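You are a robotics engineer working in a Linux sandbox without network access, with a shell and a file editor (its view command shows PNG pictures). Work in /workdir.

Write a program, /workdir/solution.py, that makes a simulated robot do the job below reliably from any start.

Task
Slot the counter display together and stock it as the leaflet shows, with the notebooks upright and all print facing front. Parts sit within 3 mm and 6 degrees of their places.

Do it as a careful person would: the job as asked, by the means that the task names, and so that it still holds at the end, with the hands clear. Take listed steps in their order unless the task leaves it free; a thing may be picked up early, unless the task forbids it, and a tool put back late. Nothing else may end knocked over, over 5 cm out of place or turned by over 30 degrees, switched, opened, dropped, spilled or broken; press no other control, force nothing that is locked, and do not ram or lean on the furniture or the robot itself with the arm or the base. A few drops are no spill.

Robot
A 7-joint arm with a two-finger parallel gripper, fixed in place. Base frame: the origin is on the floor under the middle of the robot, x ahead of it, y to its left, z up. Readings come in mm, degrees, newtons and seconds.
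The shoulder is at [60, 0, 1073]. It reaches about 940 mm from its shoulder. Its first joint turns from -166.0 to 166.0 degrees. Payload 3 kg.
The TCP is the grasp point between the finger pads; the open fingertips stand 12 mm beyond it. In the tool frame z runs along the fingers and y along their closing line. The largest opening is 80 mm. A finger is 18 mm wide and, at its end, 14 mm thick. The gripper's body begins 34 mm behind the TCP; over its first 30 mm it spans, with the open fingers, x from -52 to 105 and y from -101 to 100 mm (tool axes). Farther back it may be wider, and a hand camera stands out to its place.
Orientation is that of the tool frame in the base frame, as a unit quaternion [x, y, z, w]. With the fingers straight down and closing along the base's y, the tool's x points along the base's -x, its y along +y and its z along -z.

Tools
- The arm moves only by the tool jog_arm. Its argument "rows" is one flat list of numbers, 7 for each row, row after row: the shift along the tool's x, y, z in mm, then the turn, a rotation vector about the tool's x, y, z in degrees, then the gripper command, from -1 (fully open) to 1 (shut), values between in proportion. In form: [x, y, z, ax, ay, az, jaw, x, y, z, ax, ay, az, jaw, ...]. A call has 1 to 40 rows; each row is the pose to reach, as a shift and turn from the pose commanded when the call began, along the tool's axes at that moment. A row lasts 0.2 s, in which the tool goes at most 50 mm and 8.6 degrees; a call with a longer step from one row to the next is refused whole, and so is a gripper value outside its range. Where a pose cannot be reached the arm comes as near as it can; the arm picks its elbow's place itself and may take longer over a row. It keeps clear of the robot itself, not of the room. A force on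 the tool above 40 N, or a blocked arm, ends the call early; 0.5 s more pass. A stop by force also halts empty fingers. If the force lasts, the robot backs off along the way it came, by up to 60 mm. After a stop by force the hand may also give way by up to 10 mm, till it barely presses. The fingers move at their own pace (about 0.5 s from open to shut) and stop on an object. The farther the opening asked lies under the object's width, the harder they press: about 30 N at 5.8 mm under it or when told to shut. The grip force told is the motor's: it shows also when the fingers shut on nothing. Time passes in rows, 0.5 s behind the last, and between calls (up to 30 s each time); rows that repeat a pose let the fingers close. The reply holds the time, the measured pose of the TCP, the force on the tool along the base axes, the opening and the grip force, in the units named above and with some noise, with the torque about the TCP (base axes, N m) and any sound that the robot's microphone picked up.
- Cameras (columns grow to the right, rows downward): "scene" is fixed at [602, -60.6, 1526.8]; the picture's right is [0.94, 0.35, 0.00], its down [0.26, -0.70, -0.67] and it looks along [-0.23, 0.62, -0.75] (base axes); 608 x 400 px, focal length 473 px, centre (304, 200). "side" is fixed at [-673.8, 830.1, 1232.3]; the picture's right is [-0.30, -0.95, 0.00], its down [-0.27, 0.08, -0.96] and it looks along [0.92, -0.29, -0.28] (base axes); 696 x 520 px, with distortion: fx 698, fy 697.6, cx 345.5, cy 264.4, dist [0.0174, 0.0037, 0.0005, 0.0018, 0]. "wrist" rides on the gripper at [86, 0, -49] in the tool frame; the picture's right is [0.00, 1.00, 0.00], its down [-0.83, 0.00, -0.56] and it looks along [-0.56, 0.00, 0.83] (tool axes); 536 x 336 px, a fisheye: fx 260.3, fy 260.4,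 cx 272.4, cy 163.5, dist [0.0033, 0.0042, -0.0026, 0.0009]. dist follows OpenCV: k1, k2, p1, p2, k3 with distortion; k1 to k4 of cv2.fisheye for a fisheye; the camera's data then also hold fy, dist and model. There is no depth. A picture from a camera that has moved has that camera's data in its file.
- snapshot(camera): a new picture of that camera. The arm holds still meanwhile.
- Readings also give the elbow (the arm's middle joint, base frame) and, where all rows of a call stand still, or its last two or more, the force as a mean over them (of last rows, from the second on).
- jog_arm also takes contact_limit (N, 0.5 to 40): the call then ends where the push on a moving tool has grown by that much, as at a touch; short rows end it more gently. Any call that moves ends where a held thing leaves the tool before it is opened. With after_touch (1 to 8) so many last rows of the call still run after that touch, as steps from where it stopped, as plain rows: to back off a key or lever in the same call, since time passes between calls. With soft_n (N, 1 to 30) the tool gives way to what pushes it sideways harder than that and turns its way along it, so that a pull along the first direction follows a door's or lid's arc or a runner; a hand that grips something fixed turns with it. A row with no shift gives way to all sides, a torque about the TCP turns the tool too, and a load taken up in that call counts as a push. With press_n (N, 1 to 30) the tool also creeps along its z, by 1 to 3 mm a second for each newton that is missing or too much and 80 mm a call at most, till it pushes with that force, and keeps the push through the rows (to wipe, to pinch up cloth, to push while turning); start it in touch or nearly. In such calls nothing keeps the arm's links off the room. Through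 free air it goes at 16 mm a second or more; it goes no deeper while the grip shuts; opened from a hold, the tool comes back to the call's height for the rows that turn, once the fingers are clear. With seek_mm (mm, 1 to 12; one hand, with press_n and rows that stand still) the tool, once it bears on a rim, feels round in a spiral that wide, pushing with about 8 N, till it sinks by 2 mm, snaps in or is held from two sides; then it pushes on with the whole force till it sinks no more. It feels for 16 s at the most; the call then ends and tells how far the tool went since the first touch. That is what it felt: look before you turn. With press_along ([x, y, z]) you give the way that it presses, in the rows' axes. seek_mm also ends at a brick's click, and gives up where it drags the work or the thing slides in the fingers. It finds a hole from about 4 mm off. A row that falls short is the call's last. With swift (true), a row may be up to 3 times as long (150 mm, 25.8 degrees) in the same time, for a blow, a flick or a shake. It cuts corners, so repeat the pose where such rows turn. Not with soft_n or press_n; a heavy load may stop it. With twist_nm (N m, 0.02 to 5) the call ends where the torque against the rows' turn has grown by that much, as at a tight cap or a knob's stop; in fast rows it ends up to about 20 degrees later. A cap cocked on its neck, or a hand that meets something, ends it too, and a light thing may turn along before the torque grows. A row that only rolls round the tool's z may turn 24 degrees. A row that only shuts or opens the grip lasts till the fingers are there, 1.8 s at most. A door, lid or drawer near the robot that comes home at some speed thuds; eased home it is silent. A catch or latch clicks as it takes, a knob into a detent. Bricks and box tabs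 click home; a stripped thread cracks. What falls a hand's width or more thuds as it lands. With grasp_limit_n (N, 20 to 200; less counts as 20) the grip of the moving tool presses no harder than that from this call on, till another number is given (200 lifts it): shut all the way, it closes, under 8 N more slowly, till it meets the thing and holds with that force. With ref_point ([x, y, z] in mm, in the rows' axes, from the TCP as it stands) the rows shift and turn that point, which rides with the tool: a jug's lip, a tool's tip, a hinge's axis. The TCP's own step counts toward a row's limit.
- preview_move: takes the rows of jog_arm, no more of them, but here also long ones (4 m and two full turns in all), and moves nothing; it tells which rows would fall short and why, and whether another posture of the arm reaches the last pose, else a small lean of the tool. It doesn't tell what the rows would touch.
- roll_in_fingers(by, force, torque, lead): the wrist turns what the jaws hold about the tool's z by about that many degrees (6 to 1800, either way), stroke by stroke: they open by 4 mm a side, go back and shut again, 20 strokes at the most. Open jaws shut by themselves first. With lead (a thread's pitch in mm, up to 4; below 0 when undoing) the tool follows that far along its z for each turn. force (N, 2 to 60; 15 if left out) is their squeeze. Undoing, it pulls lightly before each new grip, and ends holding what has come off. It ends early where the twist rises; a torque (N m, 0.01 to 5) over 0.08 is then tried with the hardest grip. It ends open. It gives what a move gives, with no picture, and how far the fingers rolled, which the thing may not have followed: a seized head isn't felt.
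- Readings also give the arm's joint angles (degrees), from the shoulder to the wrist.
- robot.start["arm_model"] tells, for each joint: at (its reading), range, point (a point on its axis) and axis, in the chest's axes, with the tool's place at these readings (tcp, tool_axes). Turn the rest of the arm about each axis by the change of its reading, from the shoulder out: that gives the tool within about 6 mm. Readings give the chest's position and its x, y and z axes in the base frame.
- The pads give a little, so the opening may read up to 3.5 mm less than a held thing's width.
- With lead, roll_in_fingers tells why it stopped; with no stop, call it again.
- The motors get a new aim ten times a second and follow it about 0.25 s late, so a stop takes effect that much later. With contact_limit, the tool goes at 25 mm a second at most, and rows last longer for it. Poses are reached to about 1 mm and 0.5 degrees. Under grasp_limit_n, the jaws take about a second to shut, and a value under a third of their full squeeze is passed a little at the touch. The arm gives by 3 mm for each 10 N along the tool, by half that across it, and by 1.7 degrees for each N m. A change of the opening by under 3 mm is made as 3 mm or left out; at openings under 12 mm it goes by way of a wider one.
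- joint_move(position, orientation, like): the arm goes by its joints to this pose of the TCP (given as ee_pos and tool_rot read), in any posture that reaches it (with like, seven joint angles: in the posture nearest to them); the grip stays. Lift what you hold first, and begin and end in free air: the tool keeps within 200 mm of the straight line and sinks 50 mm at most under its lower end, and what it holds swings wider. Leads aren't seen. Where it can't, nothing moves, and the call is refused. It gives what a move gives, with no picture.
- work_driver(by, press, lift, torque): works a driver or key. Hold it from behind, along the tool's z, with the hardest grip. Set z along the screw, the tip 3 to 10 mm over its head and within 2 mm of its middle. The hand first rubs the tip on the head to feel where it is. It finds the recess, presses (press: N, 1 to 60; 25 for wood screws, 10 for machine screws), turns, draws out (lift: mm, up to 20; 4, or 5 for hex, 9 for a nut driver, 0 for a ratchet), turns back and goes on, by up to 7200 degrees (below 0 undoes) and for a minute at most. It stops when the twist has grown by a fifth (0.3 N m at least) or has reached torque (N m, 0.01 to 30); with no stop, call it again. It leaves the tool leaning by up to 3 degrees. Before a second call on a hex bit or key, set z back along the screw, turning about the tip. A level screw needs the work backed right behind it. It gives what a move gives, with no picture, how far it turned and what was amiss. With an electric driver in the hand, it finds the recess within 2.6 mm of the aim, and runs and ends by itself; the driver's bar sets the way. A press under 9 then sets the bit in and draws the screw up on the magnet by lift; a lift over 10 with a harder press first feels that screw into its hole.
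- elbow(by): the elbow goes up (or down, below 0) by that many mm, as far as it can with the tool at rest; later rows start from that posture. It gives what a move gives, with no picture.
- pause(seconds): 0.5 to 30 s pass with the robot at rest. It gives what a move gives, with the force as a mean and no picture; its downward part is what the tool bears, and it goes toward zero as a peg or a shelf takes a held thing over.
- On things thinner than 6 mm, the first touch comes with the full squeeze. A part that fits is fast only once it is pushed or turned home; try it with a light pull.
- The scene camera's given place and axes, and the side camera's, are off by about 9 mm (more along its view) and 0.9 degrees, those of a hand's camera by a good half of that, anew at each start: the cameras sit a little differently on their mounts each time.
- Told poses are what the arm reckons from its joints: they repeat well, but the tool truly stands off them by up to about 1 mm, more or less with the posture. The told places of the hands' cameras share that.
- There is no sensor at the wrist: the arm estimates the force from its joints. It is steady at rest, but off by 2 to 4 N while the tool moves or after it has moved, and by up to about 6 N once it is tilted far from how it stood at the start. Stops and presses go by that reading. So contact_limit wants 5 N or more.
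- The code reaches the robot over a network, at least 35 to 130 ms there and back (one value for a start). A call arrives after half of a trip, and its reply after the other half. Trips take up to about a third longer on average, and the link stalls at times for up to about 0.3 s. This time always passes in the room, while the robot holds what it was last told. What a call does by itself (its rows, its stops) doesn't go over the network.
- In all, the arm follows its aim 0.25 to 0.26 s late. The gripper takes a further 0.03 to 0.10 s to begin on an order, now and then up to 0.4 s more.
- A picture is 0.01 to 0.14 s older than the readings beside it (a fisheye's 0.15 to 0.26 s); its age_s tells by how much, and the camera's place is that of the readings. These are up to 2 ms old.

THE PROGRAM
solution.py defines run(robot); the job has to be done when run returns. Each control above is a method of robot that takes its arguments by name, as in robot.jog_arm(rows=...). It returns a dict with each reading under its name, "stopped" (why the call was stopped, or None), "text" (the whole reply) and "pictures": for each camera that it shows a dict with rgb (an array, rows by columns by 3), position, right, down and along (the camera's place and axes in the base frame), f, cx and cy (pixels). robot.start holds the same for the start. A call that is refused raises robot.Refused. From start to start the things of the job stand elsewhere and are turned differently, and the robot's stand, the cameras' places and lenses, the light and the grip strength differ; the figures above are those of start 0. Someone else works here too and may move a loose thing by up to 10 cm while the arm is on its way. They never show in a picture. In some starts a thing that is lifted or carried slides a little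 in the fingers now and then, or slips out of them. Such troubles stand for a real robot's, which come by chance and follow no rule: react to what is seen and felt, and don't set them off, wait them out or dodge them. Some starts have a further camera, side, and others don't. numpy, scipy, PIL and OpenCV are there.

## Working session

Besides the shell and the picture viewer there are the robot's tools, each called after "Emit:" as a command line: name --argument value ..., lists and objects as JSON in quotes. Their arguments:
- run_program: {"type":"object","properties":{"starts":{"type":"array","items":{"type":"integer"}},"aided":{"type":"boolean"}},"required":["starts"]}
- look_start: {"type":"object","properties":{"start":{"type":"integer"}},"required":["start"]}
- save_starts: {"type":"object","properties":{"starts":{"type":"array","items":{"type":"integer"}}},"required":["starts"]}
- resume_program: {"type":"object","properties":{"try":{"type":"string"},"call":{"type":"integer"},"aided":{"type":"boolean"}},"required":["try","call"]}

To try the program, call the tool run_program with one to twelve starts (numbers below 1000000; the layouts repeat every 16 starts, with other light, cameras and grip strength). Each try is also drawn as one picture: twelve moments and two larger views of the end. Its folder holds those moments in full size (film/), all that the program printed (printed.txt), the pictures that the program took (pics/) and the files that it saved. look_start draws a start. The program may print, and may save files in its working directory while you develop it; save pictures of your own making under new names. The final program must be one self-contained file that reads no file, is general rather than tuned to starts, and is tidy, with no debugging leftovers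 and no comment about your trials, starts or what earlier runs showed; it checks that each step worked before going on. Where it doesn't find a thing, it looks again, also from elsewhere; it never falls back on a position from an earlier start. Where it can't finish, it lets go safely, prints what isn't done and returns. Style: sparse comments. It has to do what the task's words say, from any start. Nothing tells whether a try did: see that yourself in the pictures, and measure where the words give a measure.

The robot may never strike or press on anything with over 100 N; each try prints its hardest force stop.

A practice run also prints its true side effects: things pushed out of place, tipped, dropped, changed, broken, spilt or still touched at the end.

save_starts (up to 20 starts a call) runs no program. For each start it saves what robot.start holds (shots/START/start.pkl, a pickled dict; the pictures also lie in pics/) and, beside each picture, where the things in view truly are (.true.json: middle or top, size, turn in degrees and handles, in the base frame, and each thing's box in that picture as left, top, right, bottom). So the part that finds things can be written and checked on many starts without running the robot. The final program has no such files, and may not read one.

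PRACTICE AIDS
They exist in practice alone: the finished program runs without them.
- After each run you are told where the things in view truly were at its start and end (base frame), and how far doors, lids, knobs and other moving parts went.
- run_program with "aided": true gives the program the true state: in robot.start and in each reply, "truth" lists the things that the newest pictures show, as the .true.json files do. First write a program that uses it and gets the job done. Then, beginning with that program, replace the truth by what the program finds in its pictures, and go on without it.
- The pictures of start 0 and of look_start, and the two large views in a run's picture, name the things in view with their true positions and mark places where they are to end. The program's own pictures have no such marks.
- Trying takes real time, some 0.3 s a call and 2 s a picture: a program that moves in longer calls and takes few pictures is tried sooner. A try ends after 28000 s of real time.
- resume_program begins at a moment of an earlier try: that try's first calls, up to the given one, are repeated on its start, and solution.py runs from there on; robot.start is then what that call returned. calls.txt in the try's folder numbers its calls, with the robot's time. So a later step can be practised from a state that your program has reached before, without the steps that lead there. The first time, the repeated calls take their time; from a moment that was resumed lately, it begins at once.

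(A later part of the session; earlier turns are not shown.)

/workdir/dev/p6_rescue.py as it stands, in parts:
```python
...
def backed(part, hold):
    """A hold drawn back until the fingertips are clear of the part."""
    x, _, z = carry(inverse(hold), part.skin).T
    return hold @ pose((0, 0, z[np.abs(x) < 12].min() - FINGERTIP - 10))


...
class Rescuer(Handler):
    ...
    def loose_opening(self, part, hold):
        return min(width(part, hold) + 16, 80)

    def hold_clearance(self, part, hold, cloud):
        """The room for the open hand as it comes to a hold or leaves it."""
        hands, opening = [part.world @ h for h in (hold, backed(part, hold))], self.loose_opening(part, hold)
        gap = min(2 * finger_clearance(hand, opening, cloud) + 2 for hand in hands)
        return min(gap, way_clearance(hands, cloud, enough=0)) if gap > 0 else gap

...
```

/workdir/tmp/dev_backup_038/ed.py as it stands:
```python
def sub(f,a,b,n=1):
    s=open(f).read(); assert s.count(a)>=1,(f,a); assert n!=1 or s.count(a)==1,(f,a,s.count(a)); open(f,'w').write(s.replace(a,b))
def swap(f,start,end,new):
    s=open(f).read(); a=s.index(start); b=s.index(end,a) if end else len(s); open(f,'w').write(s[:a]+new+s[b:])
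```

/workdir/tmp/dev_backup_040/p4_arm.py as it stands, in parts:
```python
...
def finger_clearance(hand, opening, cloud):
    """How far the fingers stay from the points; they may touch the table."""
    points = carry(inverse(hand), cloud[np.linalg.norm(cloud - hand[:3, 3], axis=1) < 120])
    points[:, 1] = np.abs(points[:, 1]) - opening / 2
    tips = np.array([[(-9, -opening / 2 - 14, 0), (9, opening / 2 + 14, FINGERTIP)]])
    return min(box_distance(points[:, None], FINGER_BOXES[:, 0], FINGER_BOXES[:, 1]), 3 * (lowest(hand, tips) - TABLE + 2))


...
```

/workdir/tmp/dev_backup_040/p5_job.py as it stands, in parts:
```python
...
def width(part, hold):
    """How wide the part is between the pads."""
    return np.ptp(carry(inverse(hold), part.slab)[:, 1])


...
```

```bash
cd /workdir/dev; cat p4_arm.py; sed -n 240,262p p6_rescue.py; cat build.py
```

```text
# ---------------------------------------------------------------- moving

DOWN = np.diag([-1.0, 1, -1, 1])
STRETCH = 706.0
SLACK = 30.0  # room kept under a carried part, in case it slides down in the fingers
HAND_BOXES = np.array([
    [(-28, -101, -107), (28, 101, -34)],   # body
    [(-55, -25, -85), (-28, 25, -45)],
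    [(75, -18, -82), (113, 18, -44)],      # camera
    [(28, -15, -95), (95, 15, -68)],
    [(-48, -90, -165), (48, 90, -107)],    # last link
], float)
FINGER_BOXES = np.array([[(-9, 0, -6), (9, 14, 12)], [(-9, 8, -21), (9, 21, -6)], [(-10, 16, -40), (10, 27, -21)]], float)
FINGERTIP = 12.2


class Trouble(Exception):
    """A step went wrong; it may be tried again."""


class Lost(Exception):
    """A part is beyond help."""


def pointing_down(position, yaw, lean=0.0):
    """A hand pose whose camera looks towards yaw; lean swings the fingers that way."""
    return standing(*position, yaw) @ pose(turn=(0, -lean, 0)) @ DOWN


def coordinates(hand):
    """Azimuth, radius, height, yaw from the azimuth, and tilt: smooth to move in for this arm."""
    axis = np.cross((0, 0, -1), hand[:3, 2])
    tilt = unit(axis) * np.degrees(np.arctan2(np.linalg.norm(axis), -hand[2, 2]))
    yaw, azimuth = heading(pose(turn=-tilt) @ hand @ DOWN), bearing(hand[:3, 3])
    return np.r_[azimuth, radius(hand[:3, 3]), hand[2, 3], wrap(yaw - azimuth - 45) + 45,
                 carry(standing(0, 0, 0, -yaw), tilt)[:2]]


def from_coordinates(c):
    return standing(*polar(*c[:3]), c[0] + c[3]) @ pose(turn=(c[4], c[5], 0)) @ DOWN


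def between(start, goal, step, eased=False):
    """Poses from start (left out) to goal, at most step mm or a fifth as many degrees apart."""
    a, b = coordinates(start), coordinates(goal)
    d = b - a
    length = np.linalg.norm([np.radians(d[0]) * max(a[1], b[1]), d[1], d[2]])
    count = max(1, int(np.ceil(max(length / step, np.linalg.norm([d[0] + d[3], d[4], d[5]]) * 5 / step))))
    speeds = np.r_[0.3, 0.7, np.ones(count - 2), 0.7, 0.3] if eased and count > 2 else np.ones(count)
    return [from_coordinates(a + d * share) for share in np.cumsum(speeds) / speeds.sum()]


def links(hand):
    """Where the flange, wrist and elbow would be with the elbow up."""
    axis = hand[:3, 2]
    flange = hand[:3, 3] - 207 * axis
    forearm = flange - SHOULDER
    for _ in range(3):
        wrist = flange - 88 * unit(forearm - forearm @ axis * axis)
        span, way = np.linalg.norm(wrist - SHOULDER), unit(wrist - SHOULDER)
        along = (327 ** 2 - 393 ** 2 + span ** 2) / (2 * span)
        elbow = SHOULDER + along * way + np.sqrt(max(327 ** 2 - along ** 2, 0)) * unit((0, 0, 1) - way[2] * way)
        forearm = wrist - elbow
    return flange, wrist, elbow


def in_reach(hand):
    flange, wrist, _ = links(hand)
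    x, y, _ = (wrist - flange) @ hand[:3, :3]
    turns = wrap(np.degrees(np.arctan2(y, x)) - 45), coordinates(hand)[3] - 45
    outward = np.degrees(np.arcsin(hand[:2, 2] @ unit((flange - SHOULDER)[:2])))  # the wrist bends back only a little
    return np.linalg.norm(wrist - SHOULDER) < STRETCH and np.abs(turns).max() < 154 and radius(flange) > 190 + 6 * outward


def pulled_in(hand):
    """The pose, drawn towards the robot as far as the arm's length asks."""
    c = coordinates(hand)
    while np.linalg.norm(links(from_coordinates(c))[1] - SHOULDER) > STRETCH - 12 and c[1] > 300:
        c[1] -= 2
    return from_coordinates(c)


def crossing(start, goal):
    """A way through the free air above the things that stays within reach."""
    return [pulled_in(hand) for hand in between(start, goal, 38, eased=True)]


def box_distance(points, lo, hi):
    out = np.maximum(lo - points, points - hi)
    return (np.linalg.norm(out.clip(0), axis=-1) + out.max(-1).clip(None, 0)).min(initial=99)


def lowest(frame, boxes):
    return frame[2, 3] + (boxes * frame[2, :3]).min(1).sum(1).min()


def finger_clearance(hand, opening, cloud):
    """How far the fingers stay from the points; they may touch the table."""
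    points = carry(inverse(hand), cloud[np.linalg.norm(cloud - hand[:3, 3], axis=1) < 120])
    points[:, 1] = np.abs(points[:, 1]) - opening / 2
    tips = np.array([[(-9, -opening / 2 - 14, 0), (9, opening / 2 + 14, FINGERTIP)]])
    return min(box_distance(points[:, None], FINGER_BOXES[:, 0], FINGER_BOXES[:, 1]), 3 * (lowest(hand, tips) - TABLE + 2))


def clearance(hand, cloud, load=None):
    """How far the hand, the wrist and a load (body, pose in the hand) stay from the points and the table."""
    near = cloud[np.linalg.norm(cloud - hand[:3, 3], axis=1) < 380]
    gaps = [box_distance(carry(inverse(hand), near)[:, None], HAND_BOXES[:, 0], HAND_BOXES[:, 1])]
    for a, b in itertools.pairwise(links(hand)):
        along = ((near - a) @ (b - a) / ((b - a) @ (b - a))).clip(0, 1)
        gaps.append(np.linalg.norm(near - a - along[:, None] * (b - a), axis=1).min(initial=999) - 62)
    gaps.append(lowest(hand, HAND_BOXES) - TABLE)
    gaps.append(min(links(hand)[0][2], links(hand)[1][2]) - 62 - TABLE)
    if load:
        body, local = load
        gaps.append(box_distance(carry(inverse(hand @ local), near), body.corners.min(0) - (0, 0, SLACK), body.corners.max(0)) + 4)
    return min(gaps)


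def way_clearance(poses, cloud, load=None, enough=-99):
    least = 99
    for hand in [poses[0]] + [h for a, b in itertools.pairwise(poses) for h in between(a, b, 16)]:
        least = min(least, clearance(hand, cloud, load) if in_reach(hand) else -99)
        if least <= enough:
            break
    return least


def way_out(low, height, cloud, load=None):
    """The clearest way from a pose among the things up to the travelling height, and its clearance."""
    wanted = min(clearance(low, cloud, load) - 1, 18)
    best, best_gap = [low], -99
    sidesteps = [(0, 0)] + [(d, a) for d in (35, 70, 110) for a in range(0, 360, 45)]
    for distance, angle in sidesteps:
        a = np.radians(coordinates(low)[[0, 3]].sum() + angle)
        aside = shifted(low, distance * np.cos(a), distance * np.sin(a))
        top = pulled_in(shifted(aside, z=max(height - low[2, 3], 0)))
        way = [low] + [aside] * (distance > 0) + [top]
        gap = way_clearance(way, cloud, load, best_gap + 3)
        if gap > best_gap + 3:
            best, best_gap = way, gap
        if best_gap >= wanted:
            break
    return best, best_gap


class Arm:
    def __init__(self, robot):
        self.robot, self.reading = robot, robot.start
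        self.lens, self.fix, self.jaw = Lens(), np.eye(4), -1.0
        self.held = self.last_held = None
        self.mount = inverse(self.read_pose()) @ View(robot.start["pictures"]["wrist"], self.lens, None, 0).told

    def read_pose(self):
        m = pose(self.reading["ee_pos"])
        m[:3, :3] = Rotation.from_quat(self.reading["tool_rot"]).as_matrix()
        return m

    @property
    def pose(self):
        """The hand's pose, made to agree with the camera's in the last picture."""
        return self.read_pose() @ self.fix

    @property
    def opening(self):
        return self.reading["opening"]

    def look(self):
        view = View(self.robot.snapshot(camera="wrist")["pictures"]["wrist"], self.lens, None, self.opening)
        view.hand, view.read = view.told @ inverse(self.mount), self.read_pose()
        self.fix = inverse(view.read) @ view.hand
        return view

    def follow(self, poses, openings=(), **options):
        """Runs through the poses, the last of them with the given openings; tells whether nothing stopped the arm."""
        jaws = [self.jaw] * (len(poses) - len(openings)) + [1 - opening / 40 for opening in openings]
        while poses:
            here = self.pose
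            turned = [abs((coordinates(p) - coordinates(here))[[0, 3]].sum()) > 150 for p in poses[:39]]
            count = turned.index(True) if any(turned) else len(turned)
            rows = [np.r_[twist(inverse(here) @ p), jaw] for p, jaw in zip(poses[:count], jaws)]
            self.jaw, poses, jaws = jaws[count - 1], poses[count:], jaws[count:]
            self.reading = self.robot.jog_arm(rows=np.ravel(rows + rows[-1:]).tolist(), **options)
            stopped = self.reading["stopped"]
            if self.held and "left the tool" in (stopped or ""):
                self.grip(0)
            if self.held and self.opening < 1.5:
                part, self.held = self.held, None
                self.last_held = self.pose @ part.local
                part.put(None, None)
                raise Trouble(f"the {part.name} has slipped out of the fingers")
            if stopped or "out of reach" in self.reading["text"]:
                note("stop", stopped or "out of reach", self.reading["ee_pos"], self.reading["wrist_force"])  #D
                return False
        return True

    def sweep(self, poses):
        if self.follow(poses):
            return
        if self.reading["stopped"]:
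            raise Trouble(self.reading["stopped"])
        self.raise_elbow()
        raise Trouble("the arm fell short")

    def move(self, *goals, step=40):
        self.sweep([p for a, b in itertools.pairwise((self.pose,) + goals) for p in between(a, b, step, eased=True)])

    def feel(self, *goals, force=6, step=1.5):
        """Moves slowly until something is touched; tells whether the goal was reached without a touch."""
        way = [p for a, b in itertools.pairwise((self.pose,) + goals) for p in between(a, b, step)]
        return self.follow(way, contact_limit=force)

    def sound(self, goal):
        """Like feel, but a touch counts only if it is felt twice in the same place."""
        last = self.pose + np.inf
        while not self.feel(goal):
            if np.linalg.norm((self.pose - last)[:3, 3]) < 1.5:
                return False
            last = self.pose
        return True

    def raise_elbow(self):
        if abs(self.reading["joint angles"][2]) > 35:
            self.reading = self.robot.elbow(by=300)
            note("elbow", self.reading["joint angles"])  #D

    def grip(self, opening):
        self.jaw = 1 - opening / 40
        self.reading = self.robot.jog_arm(rows=[0, 0, 0, 0, 0, 0, self.jaw] * 3)
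        """A function that tells how far points are from other things, seen from above."""
        tree = cKDTree(self.cloud(part, 0)[:, :2])
        return lambda points: tree.query(points[..., :2])[0]

    def free_spots(self, part, stance):
        """Places on the table where a part could stand like this, the better ones first."""
        x, here = carry(stance, part.corners)[:, 0], part.world[:3, 3]
        spots = np.array([standing(*polar(bearing(here) + turn, r, TABLE), yaw) for turn in np.arange(-75, 75, 2.5)
                          for r in range(380, 730, 25) for yaw in range(0, 360, 20)])
        points = spots[:, None, :3, 3] + spots[:, None, :3, 0] * np.linspace(x.min(), x.max(), 7)[:, None]
        room = np.minimum(self.floor_plan(part)(points), table_margin(self.scene.table, points) - 50).min(1)
        variety = np.random.default_rng(0).uniform(0, 15, len(room))
        merit = room.clip(0, 55) - 0.04 * np.linalg.norm(spots[:, :3, 3] - here, axis=1) + variety
        return [spots[k] @ stance for k in np.argsort(-merit)[:400] if room[k] > 14]

    def edge_spots(self, step, up):
        """Places where a part could lie, with the face towards up * y on top, and be scooped from the table's edge."""
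        part, (edge, lo, hi) = step.part, self.scene.table
        room, top, spots = self.floor_plan(part), part.slab[:, 2].max(), []
        overhang = min(top - weight_centre(part)[2] - 5, 26)
        for x in np.arange(lo[0] + 140, hi[0] - 140, 20):
            spot = on_table(part, edge @ pose((x, overhang - top, 0), (-90, 0, 0)) @ standing(0, 0, 0, 90 + 90 * up))
            gap = room(carry(spot, part.skin)).min()
import sys,os,re
D=os.path.dirname(os.path.abspath(__file__))
s=''.join(open(D+'/'+f).read() for f in sorted(os.listdir(D)) if re.match(r'p\d_.*\.py$',f))
if sys.argv[1:]==['final']:
    s=''.join(l for l in s.splitlines(True) if not l.rstrip().endswith('#D'))
else:
    s+=open(D+'/hooks.txt').read()
    for f in sys.argv[1:]: s+='\n'+open(D+'/'+f).read()
compile(s,'solution.py','exec')
open('/workdir/solution.py','w').write(s); print(len(s.splitlines()),'lines')
```

```bash
cd /workdir/dev; cat t44.py; cat t43.py; cat t42.py; cat x4.txt; ls ../tmp | head -50
```

```text
from t43 import *
for k in sys.argv[1:]:
    j,step=world2(k); print(k,step.part.name,chain(j,step),flush=True)
from t33 import *
W2=pickle.load(open('/workdir/tmp/worlds2.pkl','rb'))
def world2(k):
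    w=W2[k]; sc=Scene(); B=sc.bases+sc.parts
    for b,(p,l,r) in zip(B,w['state']): b.parent=None if p is None else B[p]; b.local=l; b.rest=r
    sc.table=w['table']; j=job_of(sc); part=B[w['part']]; j.done=[B[i] for i in w['done']]
    return j,[s for s in j.steps if s.part is part][0]
def topview(j,extra=()):
    sc=j.scene; E=inverse(sc.table[0]); im=np.full((450,800,3),255,np.uint8)
    P=lambda p:(carry(E,p)[...,:2]*(-.55,.55)+(400,330)).astype(np.int32)
    lo,hi=sc.table[1:]; cv2.polylines(im,[P(carry(sc.table[0],[(lo[0],lo[1],0),(hi[0],lo[1],0),(hi[0],0,0),(lo[0],0,0)]))],True,(0,0,0))
    for b in sc.known():
        for s in b.solids: cv2.polylines(im,[cv2.convexHull(P(carry(b.world,s.corners)))],True,(0,0,255) if b.parent is None and b not in sc.bases else (120,80,0))
    for b,m in extra:
        for s in b.solids: cv2.polylines(im,[cv2.convexHull(P(carry(m,s.corners)))],True,(0,180,0))
    for r in (400,700): cv2.circle(im,tuple(P(SHOULDER)),int(r*.55),(200,200,200))
    return im
if __name__=='__main__':
    ims=[]
    for k in sys.argv[1:]:
        j,step=world2(k); part=step.part; up=np.sign(part.world[2,1]); cloud=j.cloud(part,0)
        t=time.time(); sp=j.edge_spots(step,up); print(k,'spots',len(sp),'%.1fs'%(time.time()-t))
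        print(' edge holds',[round(j.hold_clearance(part,h,cloud),1) for h in edge_holds(part)])
        print(' press',len(press_holds(part)),[round(clearance(part.world@h,cloud),1) for h,o in press_holds(part)][:12])
        for f in (j.regrasp_plan,j.slide_plan):
            t=time.time(); r=f(step); print(' ',f.__name__,bool(r),'%.1fs'%(time.time()-t))
        ims.append(topview(j,[(part,m) for m in sp[:3]]))
    montage(ims,2)
# worlds from the ends of runs: t42.py RUN... -> /workdir/tmp/worlds2.pkl
from lib import *
import lib,pickle; lib.DEBUG=False
try: W=pickle.load(open('/workdir/tmp/worlds2.pkl','rb'))
except Exception: W={}
for run in sys.argv[1:]:
    S=shots(run); sc,v=replay(run,len(S)-1); sc.table=S[-1]['table']; B=sc.bases+sc.parts
    part=[p for p in sc.parts if p.parent is None][0]
    if part.local is None:
        views=[replay(run,j,Scene(),v.lens)[1] for j in range(len(S)-4,len(S))]
        print(find_loose(sc,views,part,S[-1]['last_held']))
    print(run,part.name,part.local[2,:3],true_off(sc,v,part))
    W[run[-3:]]=dict(state=[(B.index(b.parent) if b.parent else None,b.local,b.rest) for b in B],part=B.index(part),table=sc.table,done=S[-1]['done'])
pickle.dump(W,open('/workdir/tmp/worlds2.pkl','wb'))
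# practice drops during the real job
X_CHANCE, X_HEADER = 0.28, 0.3
_transfer, _close_on, _getattr = Job.transfer, Job.close_on, Spy.__getattr__


def x_transfer(self, step):
    rng = STATE.setdefault('rng', np.random.default_rng(int(abs(self.scene.plinth.local[0, 3]) * 100)))
    seen = STATE.setdefault('seen', set())
    STATE['arm_drop'] = step.part not in seen and rng.random() < (X_HEADER if step.part.name == "header" else X_CHANCE) and int(rng.integers(3, 30))
    seen.add(step.part)
    try:
        _transfer(self, step)
    finally:
        STATE['drop'] = STATE['arm_drop'] = None


def x_close_on(self, part, hold):
    _close_on(self, part, hold)
    STATE['drop'] = STATE.pop('arm_drop', None)


def x_getattr(self, name):
    f = _getattr(self, name)
    if name != 'jog_arm': return f

    def call(**k):
        rows, left = np.reshape(k['rows'], (-1, 7)), STATE.get('drop')
        if not left or 'contact_limit' in k: return f(**k)
        if left >= len(rows):
            STATE['drop'] = max(left - len(rows), 1)
            return f(**k)
        rows = np.vstack([rows[:left + 2], rows[[min(left + 1, len(rows) - 1)] * 2]])
        rows[left:, 6] = 0.65
        STATE['drop'] = None
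        f(rows=rows.ravel().tolist())
        r = f(rows=[0, 0, 0, 0, 0, 0, 1.0] * 3)
        note("X drop", STATE['part'], r['ee_pos'], "shot", len(SHOTS))
        return dict(r, stopped="a held thing left the tool")
    return call


Job.transfer, Job.close_on, Spy.__getattr__ = x_transfer, x_close_on, x_getattr
a.png
b.png
b.py
base.py
c.py
cam.py
d.py
dev_backup_011
dev_backup_014
dev_backup_017
dev_backup_018
dev_backup_021
dev_backup_022
dev_backup_034
dev_backup_038
dev_backup_040
found0.pkl
found17.pkl
geo.py
h14.npy
ls.py
m_scene0.png
m_scene1.png
m_side0.png
m_side1.png
m_wrist0.png
m_wrist1.png
mont.py
o1
o1.txt
o2
o2.txt
old_experiment.py
show.py
tables.pkl
tables16.pkl
worlds.pkl
worlds2.pkl
```

```bash
cd /workdir/dev; python - <<'E'
from ed import *
sub('p6_rescue.py','''        """The room for the open hand as it comes to a hold or leaves it."""
        hands, opening = [part.world @ h for h in (hold, backed(part, hold))], self.loose_opening(part, hold)
        gap = min(2 * finger_clearance(hand, opening, cloud) + 2 for hand in hands)
''','''        """The room for the hand as it comes to a hold, shuts on it or leaves it."""
        hands, opening = [part.world @ h for h in (hold, backed(part, hold))], self.loose_opening(part, hold)
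        gap = min(2 * finger_clearance(hand, jaws, cloud) + 2 for hand, jaws in zip(hands * 2, (opening, opening, opening - 12)))
''')
E
python build.py; timeout 500 python t42.py 040_start145 040_start126 040_start148 040_start137 040_start147 2>&1 | tail; cat t33.py
```

```text
2390 lines
040_start145 side board [-0.    0.16  0.99] [ 0.18  1.31 -0.01]
040_start126 medium cross board [0.   0.84 0.54] [ 0.49  0.66 -0.76]
040_start148 medium cross board [-0.    0.84  0.55] [-0.75  1.07 -1.01]
True
040_start137 tall cross board [0. 1. 0.] [-0.73  2.04 -0.35]
040_start147 red notebook [-0. -1.  0.] [ 2.09 -0.2  -0.58]
# offline rescue planning chains on the cached worlds: t33.py ids
from lib import *
import lib,pickle; lib.DEBUG=False
try: TB=pickle.load(open('/workdir/tmp/tables.pkl','rb'))
except Exception: TB={}
def table_of(run):
    if run not in TB:
        sc,v=replay(run,8); L=v.lens; keep=L.local
        sv=[replay(run,j,Scene(),L)[1] for j in range(3)]; L.local=keep
        TB[run]=table_top(sc,sv); pickle.dump(TB,open('/workdir/tmp/tables.pkl','wb'))
    return TB[run]
def job_of(sc):
    class A: held=None
    j=J0(sc); j.arm=A(); j.steps=leaflet_steps(sc); j.done=[]; j.tried=[]; j.dragged={}
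    fresh=Scene(); B=fresh.bases
    j.homes={p:(sc.bases[B.index(q.parent)],q.rest) for p,q in zip(sc.parts,fresh.parts)}; j.homes[sc.boards[2]]=j.homes[sc.boards[0]]
    sc.hand.local=None
    return j
def load_world(w):
    sc=Scene(); B=sc.bases+sc.parts
    for b,(p,l,r) in zip(B,w['state']): b.parent=None if p is None else B[p]; b.local=l; b.rest=r
    sc.table=table_of(w['run']); j=job_of(sc); part=B[w['part']]
    return j,[s for s in j.steps if s.part is part][0]
def chain(j,step):
    part=step.part; o=''
    for _ in range(8):
        t=time.time()
        if j.is_ready(step): return o+' READY '+(part.parent.name if part.parent else '')
        try: action,plan=j.tactic(step)
        except Lost: return o+' LOST %.0fs'%(time.time()-t)
        j.tried.append((step,action)); o+=' '+action.__name__
        if action==j.drag:
            o+='(%s %.0f) %.0fs;'%(plan[0].name,np.linalg.norm(plan[0].local-plan[1]),time.time()-t); plan[0].local=plan[1]; continue
        plan=plan[1:]
        if action==j.slide: o+='(%.0f mm, tilt %.0f)'%(np.linalg.norm(carry(plan[2],part.middle)-carry(part.world,part.middle)),tilt_of(part.world@plan[0])); part.put(None,plan[2])
        else:
            hold=plan[-1]; hand=plan[0][-1] if action==j.scoop else part.world@hold
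            o+='(w%.0f tilt %.0f r%.0f)'%(width(part,hold),tilt_of(hand),radius(hand[:3,3]))
            j.scene.hand.local=hand; part.put(j.scene.hand,inverse(hold)); j.arm.held=part
            r=j.place_for(step,[hold]); j.arm.held=None; j.scene.hand.local=None
            if not r: return o+' NOWHERE'
            m=r[1].base.world@r[1].seat if isinstance(r[1],Step) else r[1]
            o+='->%s tilt %.0f'%('groove' if isinstance(r[1],Step) else 'flat' if abs(m[2,1])>.9 else 'upright' if m[2,2]>.9 else 'sideways',tilt_of(m@hold)); part.put(None,m)
        o+=' %.0fs;'%(time.time()-t)
    return o+' ...'
if __name__=='__main__':
    W=pickle.load(open('/workdir/tmp/worlds.pkl','rb'))
    ids=range(int(sys.argv[1]),int(sys.argv[2])) if len(sys.argv)>2 else map(int,sys.argv[1].split(','))
    for k in ids:
        if k in W:
            j,step=load_world(W[k]); print(k,step.part.name,step.part.local[2,:3],end=''); print(chain(j,step),flush=True)
```

```bash
cd /workdir/dev; python - <<'E'
from ed import *
sub('p6_rescue.py','''        gap = min(2 * finger_clearance(hand, jaws, cloud) + 2 for hand, jaws in zip(hands * 2, (opening, opening, opening - 12)))
''','''        states = [(hand, opening) for hand in hands] + [(hands[0], width(part, hold) + 3)]
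        gap = min(2 * finger_clearance(hand, jaws, cloud) + 2 for hand, jaws in states)
''')
E
python build.py; (timeout 550 python t44.py 145 > ../tmp/o1.txt 2>&1 &  timeout 550 python t43.py 126 148 137 147 > ../tmp/o2.txt 2>&1; wait); cat ../tmp/o1.txt ../tmp/o2.txt
```

```text
2391 lines
145 side board  regrasp(w4 tilt 9 r552)->groove tilt 0 2s; READY book holder
126 spots 19 3.9s
 edge holds [np.float64(-11.4), np.float64(-10.9), np.float64(-11.4), np.float64(-10.9), np.float64(-11.5), np.float64(-10.3), np.float64(-11.5), np.float64(-10.3), np.float64(-10.0), np.float64(-11.8), np.float64(-10.0), np.float64(-11.8), np.float64(-11.1), np.float64(-9.3), np.float64(-11.1), np.float64(-9.3), np.float64(-10.5), np.float64(-11.0), np.float64(-10.5), np.float64(-11.0), np.float64(-10.4), np.float64(-11.1), np.float64(-10.4), np.float64(-11.1), np.float64(-11.2), np.float64(-11.2), np.float64(-11.2), np.float64(-11.2), np.float64(-11.2), np.float64(-11.3), np.float64(-11.2), np.float64(-11.3), np.float64(-10.4), np.float64(-11.1), np.float64(-10.4), np.float64(-11.1), np.float64(-10.6), np.float64(-10.9), np.float64(-10.6), np.float64(-10.9), np.float64(-10.8), np.float64(-8.3), np.float64(-10.8), np.float64(-8.3), np.float64(-9.8), np.float64(-10.5), np.float64(-9.8), np.float64(-10.5), np.float64(-11.2), np.float64(-10.5), np.float64(-11.2), np.float64(-10.5), np.float64(-10.7), np.float64(-10.5), np.float64(-10.7), np.float64(-10.5)]
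 press 300 [np.float64(27.4), np.float64(27.4), np.float64(26.9), np.float64(26.9), np.float64(1.5), np.float64(1.5), np.float64(17.0), np.float64(17.0), np.float64(14.7), np.float64(14.7), np.float64(-11.2), np.float64(-11.2)]
  regrasp_plan False 0.6s
  slide_plan True 10.3s
148 spots 28 8.2s
 edge holds [np.float64(-11.1), np.float64(-9.9), np.float64(-11.1), np.float64(-9.9), np.float64(-11.2), np.float64(-11.9), np.float64(-11.2), np.float64(-11.9), np.float64(-11.3), np.float64(-10.0), np.float64(-11.3), np.float64(-10.0), np.float64(-11.8), np.float64(-11.8), np.float64(-11.8), np.float64(-11.8), np.float64(-11.5), np.float64(-11.7), np.float64(-11.5), np.float64(-11.7), np.float64(-11.6), np.float64(-11.4), np.float64(-11.6), np.float64(-11.4), np.float64(-11.7), np.float64(-11.2), np.float64(-11.7), np.float64(-11.2), np.float64(-10.8), np.float64(-11.0), np.float64(-10.8), np.float64(-11.0), np.float64(-11.8), np.float64(-9.6), np.float64(-11.8), np.float64(-9.6), np.float64(-11.9), np.float64(-10.3), np.float64(-11.9), np.float64(-10.3), np.float64(-12.0), np.float64(-11.0), np.float64(-12.0), np.float64(-11.0), np.float64(-11.9), np.float64(-11.4), np.float64(-11.9), np.float64(-11.4), np.float64(-11.8), np.float64(-11.4), np.float64(-11.8), np.float64(-11.4), np.float64(-11.1), np.float64(-11.4), np.float64(-11.1), np.float64(-11.4)]
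 press 300 [np.float64(26.9), np.float64(26.9), np.float64(27.2), np.float64(27.2), np.float64(1.7), np.float64(1.7), np.float64(17.3), np.float64(17.3), np.float64(14.9), np.float64(14.9), np.float64(-11.7), np.float64(-11.7)]
  regrasp_plan False 0.6s
  slide_plan True 19.1s
137 spots 7 2.0s
 edge holds []
 press 500 [np.float64(7.0), np.float64(7.0), np.float64(7.0), np.float64(7.0), np.float64(-19.7), np.float64(-19.7), np.float64(18.9), np.float64(-4.9), np.float64(18.9), np.float64(-4.9), np.float64(18.9), np.float64(-4.9)]
  regrasp_plan False 0.0s
  slide_plan False 4.3s
147 spots 22 8.2s
 edge holds []
 press 120 [np.float64(3.3), np.float64(3.3), np.float64(-1.8), np.float64(5.6), np.float64(3.3), np.float64(3.3), np.float64(-4.6), np.float64(4.9), np.float64(-4.6), np.float64(4.9), np.float64(-1.8), np.float64(5.6)]
  regrasp_plan False 0.0s
  slide_plan False 11.0s
```

View /workdir/tmp/a.png

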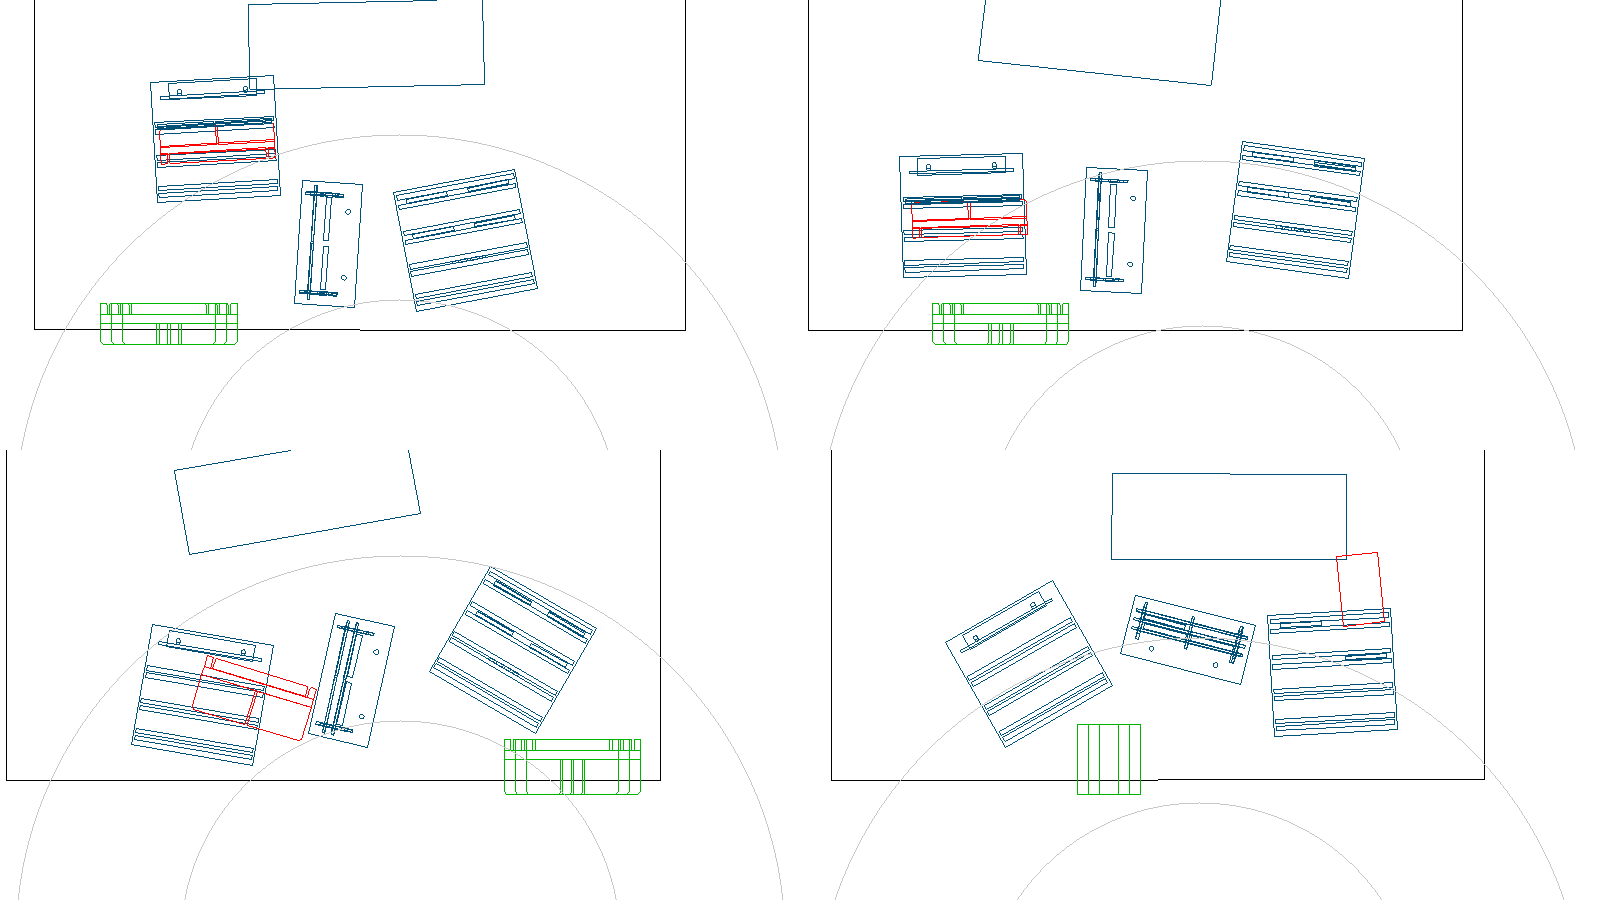

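```bash
cd /workdir; grep -n "plan\|slid" runs/040_start126/notes.txt | head -40; ls runs/040_start126/film | head -20; sed -n 150,312p dev/p1_geo.py
```

```text
70:plan ready None [-0.00 0.00 1.00]
90:slide 0.02 4.10
128:plan slide [-0.00 0.99 -0.16] [150.41 548.96 746.81] [0.00 14.20 24.00 69.28 -69.28 69.28]
135:slid [148.40 547.40 760.60] [-0.50 -2.10 7.20]
136:slid [120.90 557.00 757.50] [2.80 -0.50 7.00]
144:plan slide [0.00 1.00 0.00] [126.34 556.49 742.00] [0.00 14.20 24.00 69.28 -69.28 69.28]
152:slid [126.20 556.30 756.20] [-0.60 -0.20 8.00]
153:slid [32.00 545.10 756.40] [4.00 1.30 5.50]
154:slid [8.80 543.90 756.30] [0.80 2.10 5.80]
161:plan scoop [0.00 1.00 0.00] [9.65 542.82 742.00] 
206:plan ready None [0.00 -0.00 1.00]
226:slide 0.58 4.10
264:plan slide [-0.00 0.84 0.54] [187.87 695.70 785.12] [0.00 14.20 37.00 69.28 69.28 -69.28]
271:slid [180.90 691.10 795.00] [-2.50 -4.50 7.90]
272:slid [200.10 667.90 791.60] [-1.10 1.10 7.60]
287:plan slide [-0.00 0.84 0.55] [197.48 692.21 784.69] [0.00 14.20 37.00 69.28 69.28 -69.28]
294:slid [190.20 686.70 794.40] [0.60 -2.20 8.40]
295:slid [210.10 664.70 791.30] [-1.80 1.20 6.20]
310:plan slide [-0.00 0.83 0.55] [210.82 685.30 784.89] [0.00 14.20 37.00 69.28 69.28 -69.28]
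318:slid [203.30 679.80 794.10] [-1.60 -3.40 6.60]
319:slid [222.90 658.20 789.90] [-1.20 -0.40 8.10]
334:plan slide [-0.00 0.84 0.54] [227.61 678.13 785.01] [0.00 14.20 37.00 69.28 69.28 -69.28]
342:slid [220.00 672.80 794.00] [0.30 -0.80 7.20]
343:slid [241.50 652.30 791.50] [-2.20 3.50 7.90]
354:plan slide [-0.00 0.84 0.54] [250.05 664.58 784.59] [0.00 14.20 37.00 69.28 69.28 -69.28]
361:slid [243.40 658.40 794.40] [-1.10 -3.00 8.50]
362:slid [223.20 679.00 790.90] [0.90 -2.50 5.70]
377:plan slide [-0.00 0.84 0.54] [246.88 677.03 784.88] [0.00 14.20 37.00 69.28 69.28 -69.28]
384:slid [240.60 671.30 795.00] [-0.30 -1.90 8.80]
385:slid [219.30 690.70 791.30] [1.90 -3.40 6.40]
400:plan slide [-0.00 0.84 0.54] [242.46 688.42 785.24] [0.00 14.20 37.00 69.28 69.28 -69.28]
407:slid [236.30 682.90 794.80] [0.00 -1.00 7.80]
408:slid [214.50 702.40 790.10] [0.80 -3.30 9.40]
423:plan slide [-0.00 0.84 0.54] [239.36 700.00 784.82] [0.00 14.20 37.00 69.28 69.28 -69.28]
430:slid [232.70 694.20 794.60] [0.70 -2.50 8.30]
431:slid [210.80 714.20 791.50] [2.00 -3.60 5.70]
446:plan slide [-0.00 0.84 0.54] [236.22 709.87 785.15] [0.00 14.20 37.00 69.28 69.28 -69.28]
453:slid [230.10 704.10 794.80] [0.80 -2.10 8.10]
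454:slid [209.90 724.40 790.90] [2.10 -2.10 6.00]
464:plan slide [-0.00 0.84 0.55] [229.86 724.28 784.67] [0.00 14.20 37.00 69.28 69.28 -69.28]
00_0s.png
01_52s.png
02_103s.png
03_150s.png
04_246s.png
05_359s.png
06_570s.png
07_829s.png
08_1069s.png
09_1262s.png
10_1566s.png
11_1815s.png
    outlines += mirrored([(GAP, 36), (104, 36), (104, height - 5), (99, height), (GAP + 1, height), (GAP, height - 4)])
    return [plate(outline) for outline in outlines]


def divider_shape():
    a, b = PITCH - GAP, PITCH + GAP
    outlines = [[(-30, 16), (30, 16), (30, 105), (0, 105), (-30, 40)]]
    outlines += mirrored([(b + 1, 0), (30, 0), (30, 16), (b, 16), (b, 4)])
    outlines += mirrored([(GAP + 1, 0), (a - 1, 0), (a, 4), (a, 16), (GAP, 16), (GAP, 4)])
    return [plate(outline) for outline in outlines]


def notebook_shape(colour):
    layers = ((-4.05, -3.7), colour), ((-3.7, 3.7), "pages"), ((3.7, 4.05), colour)
    return [block((-34.5, 40.3), y, (0, 127), material) for y, material in layers]


def header_shape():
    solids = [block((-95, 95), (-2 - POST_Y, 2 - POST_Y), (178, 244), "orange")]
    for x in (-HOLE_X, HOLE_X):
        solids += [peg(x, 0, [(3.9, 4), (3.9, 214)], "post", 8), peg(x, 0, [(2, 0), (3.9, 4)], "post", 8)]
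    return solids


def holder_shape(widths):
    solids = [block((-112, 112), (-110, 110), (0, 8), "holder")]
    for y, width in zip(GROOVES, widths):
        solids += [block((-108, 108), (y + s * width / 2, y + s * (width / 2 + 8)), (8, 24), "holder") for s in (-1, 1)]
    return solids


def leaflet_shape():
    lean = pose(turn=(-30, 0, 0))
    return [Solid(carry(lean, list(itertools.product((-213, 213), (0, 3), (0, 305)))), "paper")]


def finger_shape(opening):
    solids, g = [], opening / 2
    for s in (-1, 1):
        shank = ((8.1, -6), (15, -6), (18, -21), (27, -21), (18, -40), (27, -40))
        solids += [block((-8.45, 8.45), (s * g, s * (g + 9.4)), (-5.95, 9.45), "pad"),
                   block((-8.45, 8.45), (s * (g + 9.4), s * (g + 14)), (-5.95, 9.45), "finger"),
                   Solid([(x, s * (g + y), z) for x in (-8.45, 8.45) for y, z in shank[:4]], "finger"),
                   Solid([(x, s * (g + y), z) for x in (-10, 10) for y, z in shank[2:]], "finger")]
    return solids


class Body:
    """A rigid thing, posed in its parent's frame. It may stand off its rest pose by about play."""

    def __init__(self, name, solids, parent=None, rest=None, play=(0.6, 0.3, 0.2, 1.5, 0.2, 0.2)):
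        self.name, self.play, self.colour = name, play, MATERIALS[solids[0].material[np.abs(solids[0].planes[:, 1]).argmax()]]
        self.put(parent, rest)
        self.reshape(solids)

    def put(self, parent, rest):
        self.parent, self.rest, self.local = parent, rest, rest

    def reshape(self, solids):
        self.solids = solids
        self.planes = np.array([s.planes for s in solids])
        self.material = np.array([s.material for s in solids])
        self.corners = np.vstack([s.corners for s in solids])
        self.middle = (self.corners.min(0) + self.corners.max(0)) / 2
        self.slab = self.corners  # what the fingers can hold
        self.edges = np.array([(a, b) for s in solids for a, b in s.edges if np.linalg.norm(b - a) > 1.5])
        self.skin = self.surface()

    def edge_points(self, eye, spacing, near):
        """Points along the edges with their directions, about spacing radians apart as seen from eye or from near."""
        a, b = self.edges[:, 0], self.edges[:, 1]
        eye = carry(inverse(self.world), eye)
        angle = np.minimum(np.linalg.norm(unit(a - eye) - unit(b - eye), axis=1), np.linalg.norm(a - b, axis=1) / near) / spacing
        count = np.where(angle > 0.3, np.ceil(angle).astype(int) + 1, 0)
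        edge = np.repeat(np.arange(len(a)), count)
        share = (np.arange(len(edge)) - (np.cumsum(count) - count)[edge] + 1) / (count[edge] + 1)
        return a[edge] + share[:, None] * (b - a)[edge], unit(b - a)[edge]

    def surface(self, spacing=7.0):
        points = []
        for solid in self.solids:
            for a, b, c in solid.corners[ConvexHull(solid.corners).simplices]:
                n, m = (int(np.linalg.norm(d - a) / spacing * 2) + 1 for d in (b, c))
                u, v = np.meshgrid(np.linspace(0, 1, n + 1), np.linspace(0, 1, m + 1))
                points.append((a + u[..., None] * (b - a) + v[..., None] * (c - a))[u + v < 1.001])
        points = np.vstack(points)
        return points[np.unique(np.floor(points / spacing), axis=0, return_index=True)[1]]

    @property
    def world(self):
        return self.local if self.parent is None else self.parent.world @ self.local

    def within(self, other):
        return self is other or (self.parent is not None and self.parent.within(other))


def cast(bodies, origin, rays):
    """Follows unit rays to the first surface: its distance, body, material and normal."""
    down = np.minimum(rays[:, 2], -1e-3)
    depth = (TABLE - origin[2]) / down
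    owner, material = np.full(len(rays), -1), np.zeros(len(rays), int)
    normal = np.tile([0.0, 0.0, 1.0], (len(rays), 1))
    for index, body in enumerate(bodies):
        m = body.world
        start, along = carry(inverse(m), origin), rays @ m[:3, :3] + 1e-12
        t0, t1 = (body.corners.min(0) - start) / along, (body.corners.max(0) - start) / along
        near = np.flatnonzero(np.maximum(np.minimum(t0, t1).max(1), 0) <= np.maximum(t0, t1).min(1))
        if not len(near):
            continue
        slope = np.einsum("ni,spi->nsp", along[near], body.planes[..., :3])
        t = -(body.planes[..., :3] @ start + body.planes[..., 3]) / slope
        entries = np.where(slope < 0, t, -np.inf)
        entry = entries.max(2)
        entry[(entry <= 0) | (entry > np.where(slope > 0, t, np.inf).min(2))] = np.inf
        solid, row = entry.argmin(1), np.arange(len(near))
        first = entry[row, solid] < depth[near]
        hit, solid, row = near[first], solid[first], row[first]
        face = entries[row, solid].argmax(1)
        depth[hit], owner[hit], material[hit] = entry[row, solid], index, body.material[solid, face]
        normal[hit] = body.planes[solid, face, :3] @ m[:3, :3].T
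    return depth, owner, material, normal


class Scene:
    """What is known of the work place."""

    def __init__(self):
        self.plinth = Body("plinth", plinth_shape())
        self.book_holder = Body("book holder", holder_shape((4.8, 4.8, 9.6, 9.6)))
        self.board_holder = Body("board holder", holder_shape((4.8, 4.8, 4.8)) + [block((-80, 80), (75.5, 105), (8, 40), "holder")])
        self.leaflet = Body("leaflet", leaflet_shape())
        self.hand, self.opening, self.table = Body("hand", finger_shape(0)), -1, None
        books, boards = self.book_holder, self.board_holder
        self.sides = [Body("side board", side_shape(), books, standing(x, -90, 8)) for x in (-58, 58)]
        self.divider = Body("divider", divider_shape(), books, standing(0, -35, 8))
        self.notebooks = [Body(colour + " notebook", notebook_shape(colour), books, standing(x, y, 8), (1.5, 1, 0.2, 1.5, 0.2, 1))
                          for colour, x, y in (("green", -57, 25), ("blue", 57, 25), ("black", -57, 90), ("red", 57, 90))]
        self.boards = [Body(name + " cross board", cross_shape(height), boards, standing(0, y, 8))
                       for name, height, y in (("low", 48, -90), ("medium", 74, -35), ("tall", 100, 25))]
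        self.header = Body("header", header_shape(), boards, standing(0, 90, 8), (1, 1, 1, 1.5, 0.3, 0.5))
        self.header.slab = self.header.solids[0].corners
        for book in self.notebooks:
            book.slab = block((-40.3, 40.3), (-4.05, 4.05), (0, 127), "pages").corners
        self.parts = self.sides + self.boards + [self.divider] + self.notebooks + [self.header]
        self.bases = [self.plinth, books, boards, self.leaflet]

    def set_hand(self, where, opening):
        if opening != self.opening:
            self.hand.reshape(finger_shape(opening))
            out = np.abs(self.hand.edges[..., 1]).max(1) - opening / 2
            self.hand.edges = self.hand.edges[(out > 1) & (out < 10)]  # only the pads' outer edges are sharp
            self.opening = opening
        self.hand.local = where

    def known(self):
        return [b for b in self.bases + self.parts + [self.hand]
                if b.local is not None and (b.parent is None or b.parent.local is not None)]

    def others(self, thing):
        return [b for b in self.known() if not (b.within(thing) or b.within(self.hand))]

    def group(self, base):
        return [b for b in self.bases + self.parts if b.within(base)]
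```

```bash
cd /workdir/dev; python build.py final; python lint.py; grep -n "note(\|truth\|open(" ../solution.py
```

```text
2262 lines
unused local candidates 585 {'layer'}
note 0 truth 0 open 0
long lines 0 132
```

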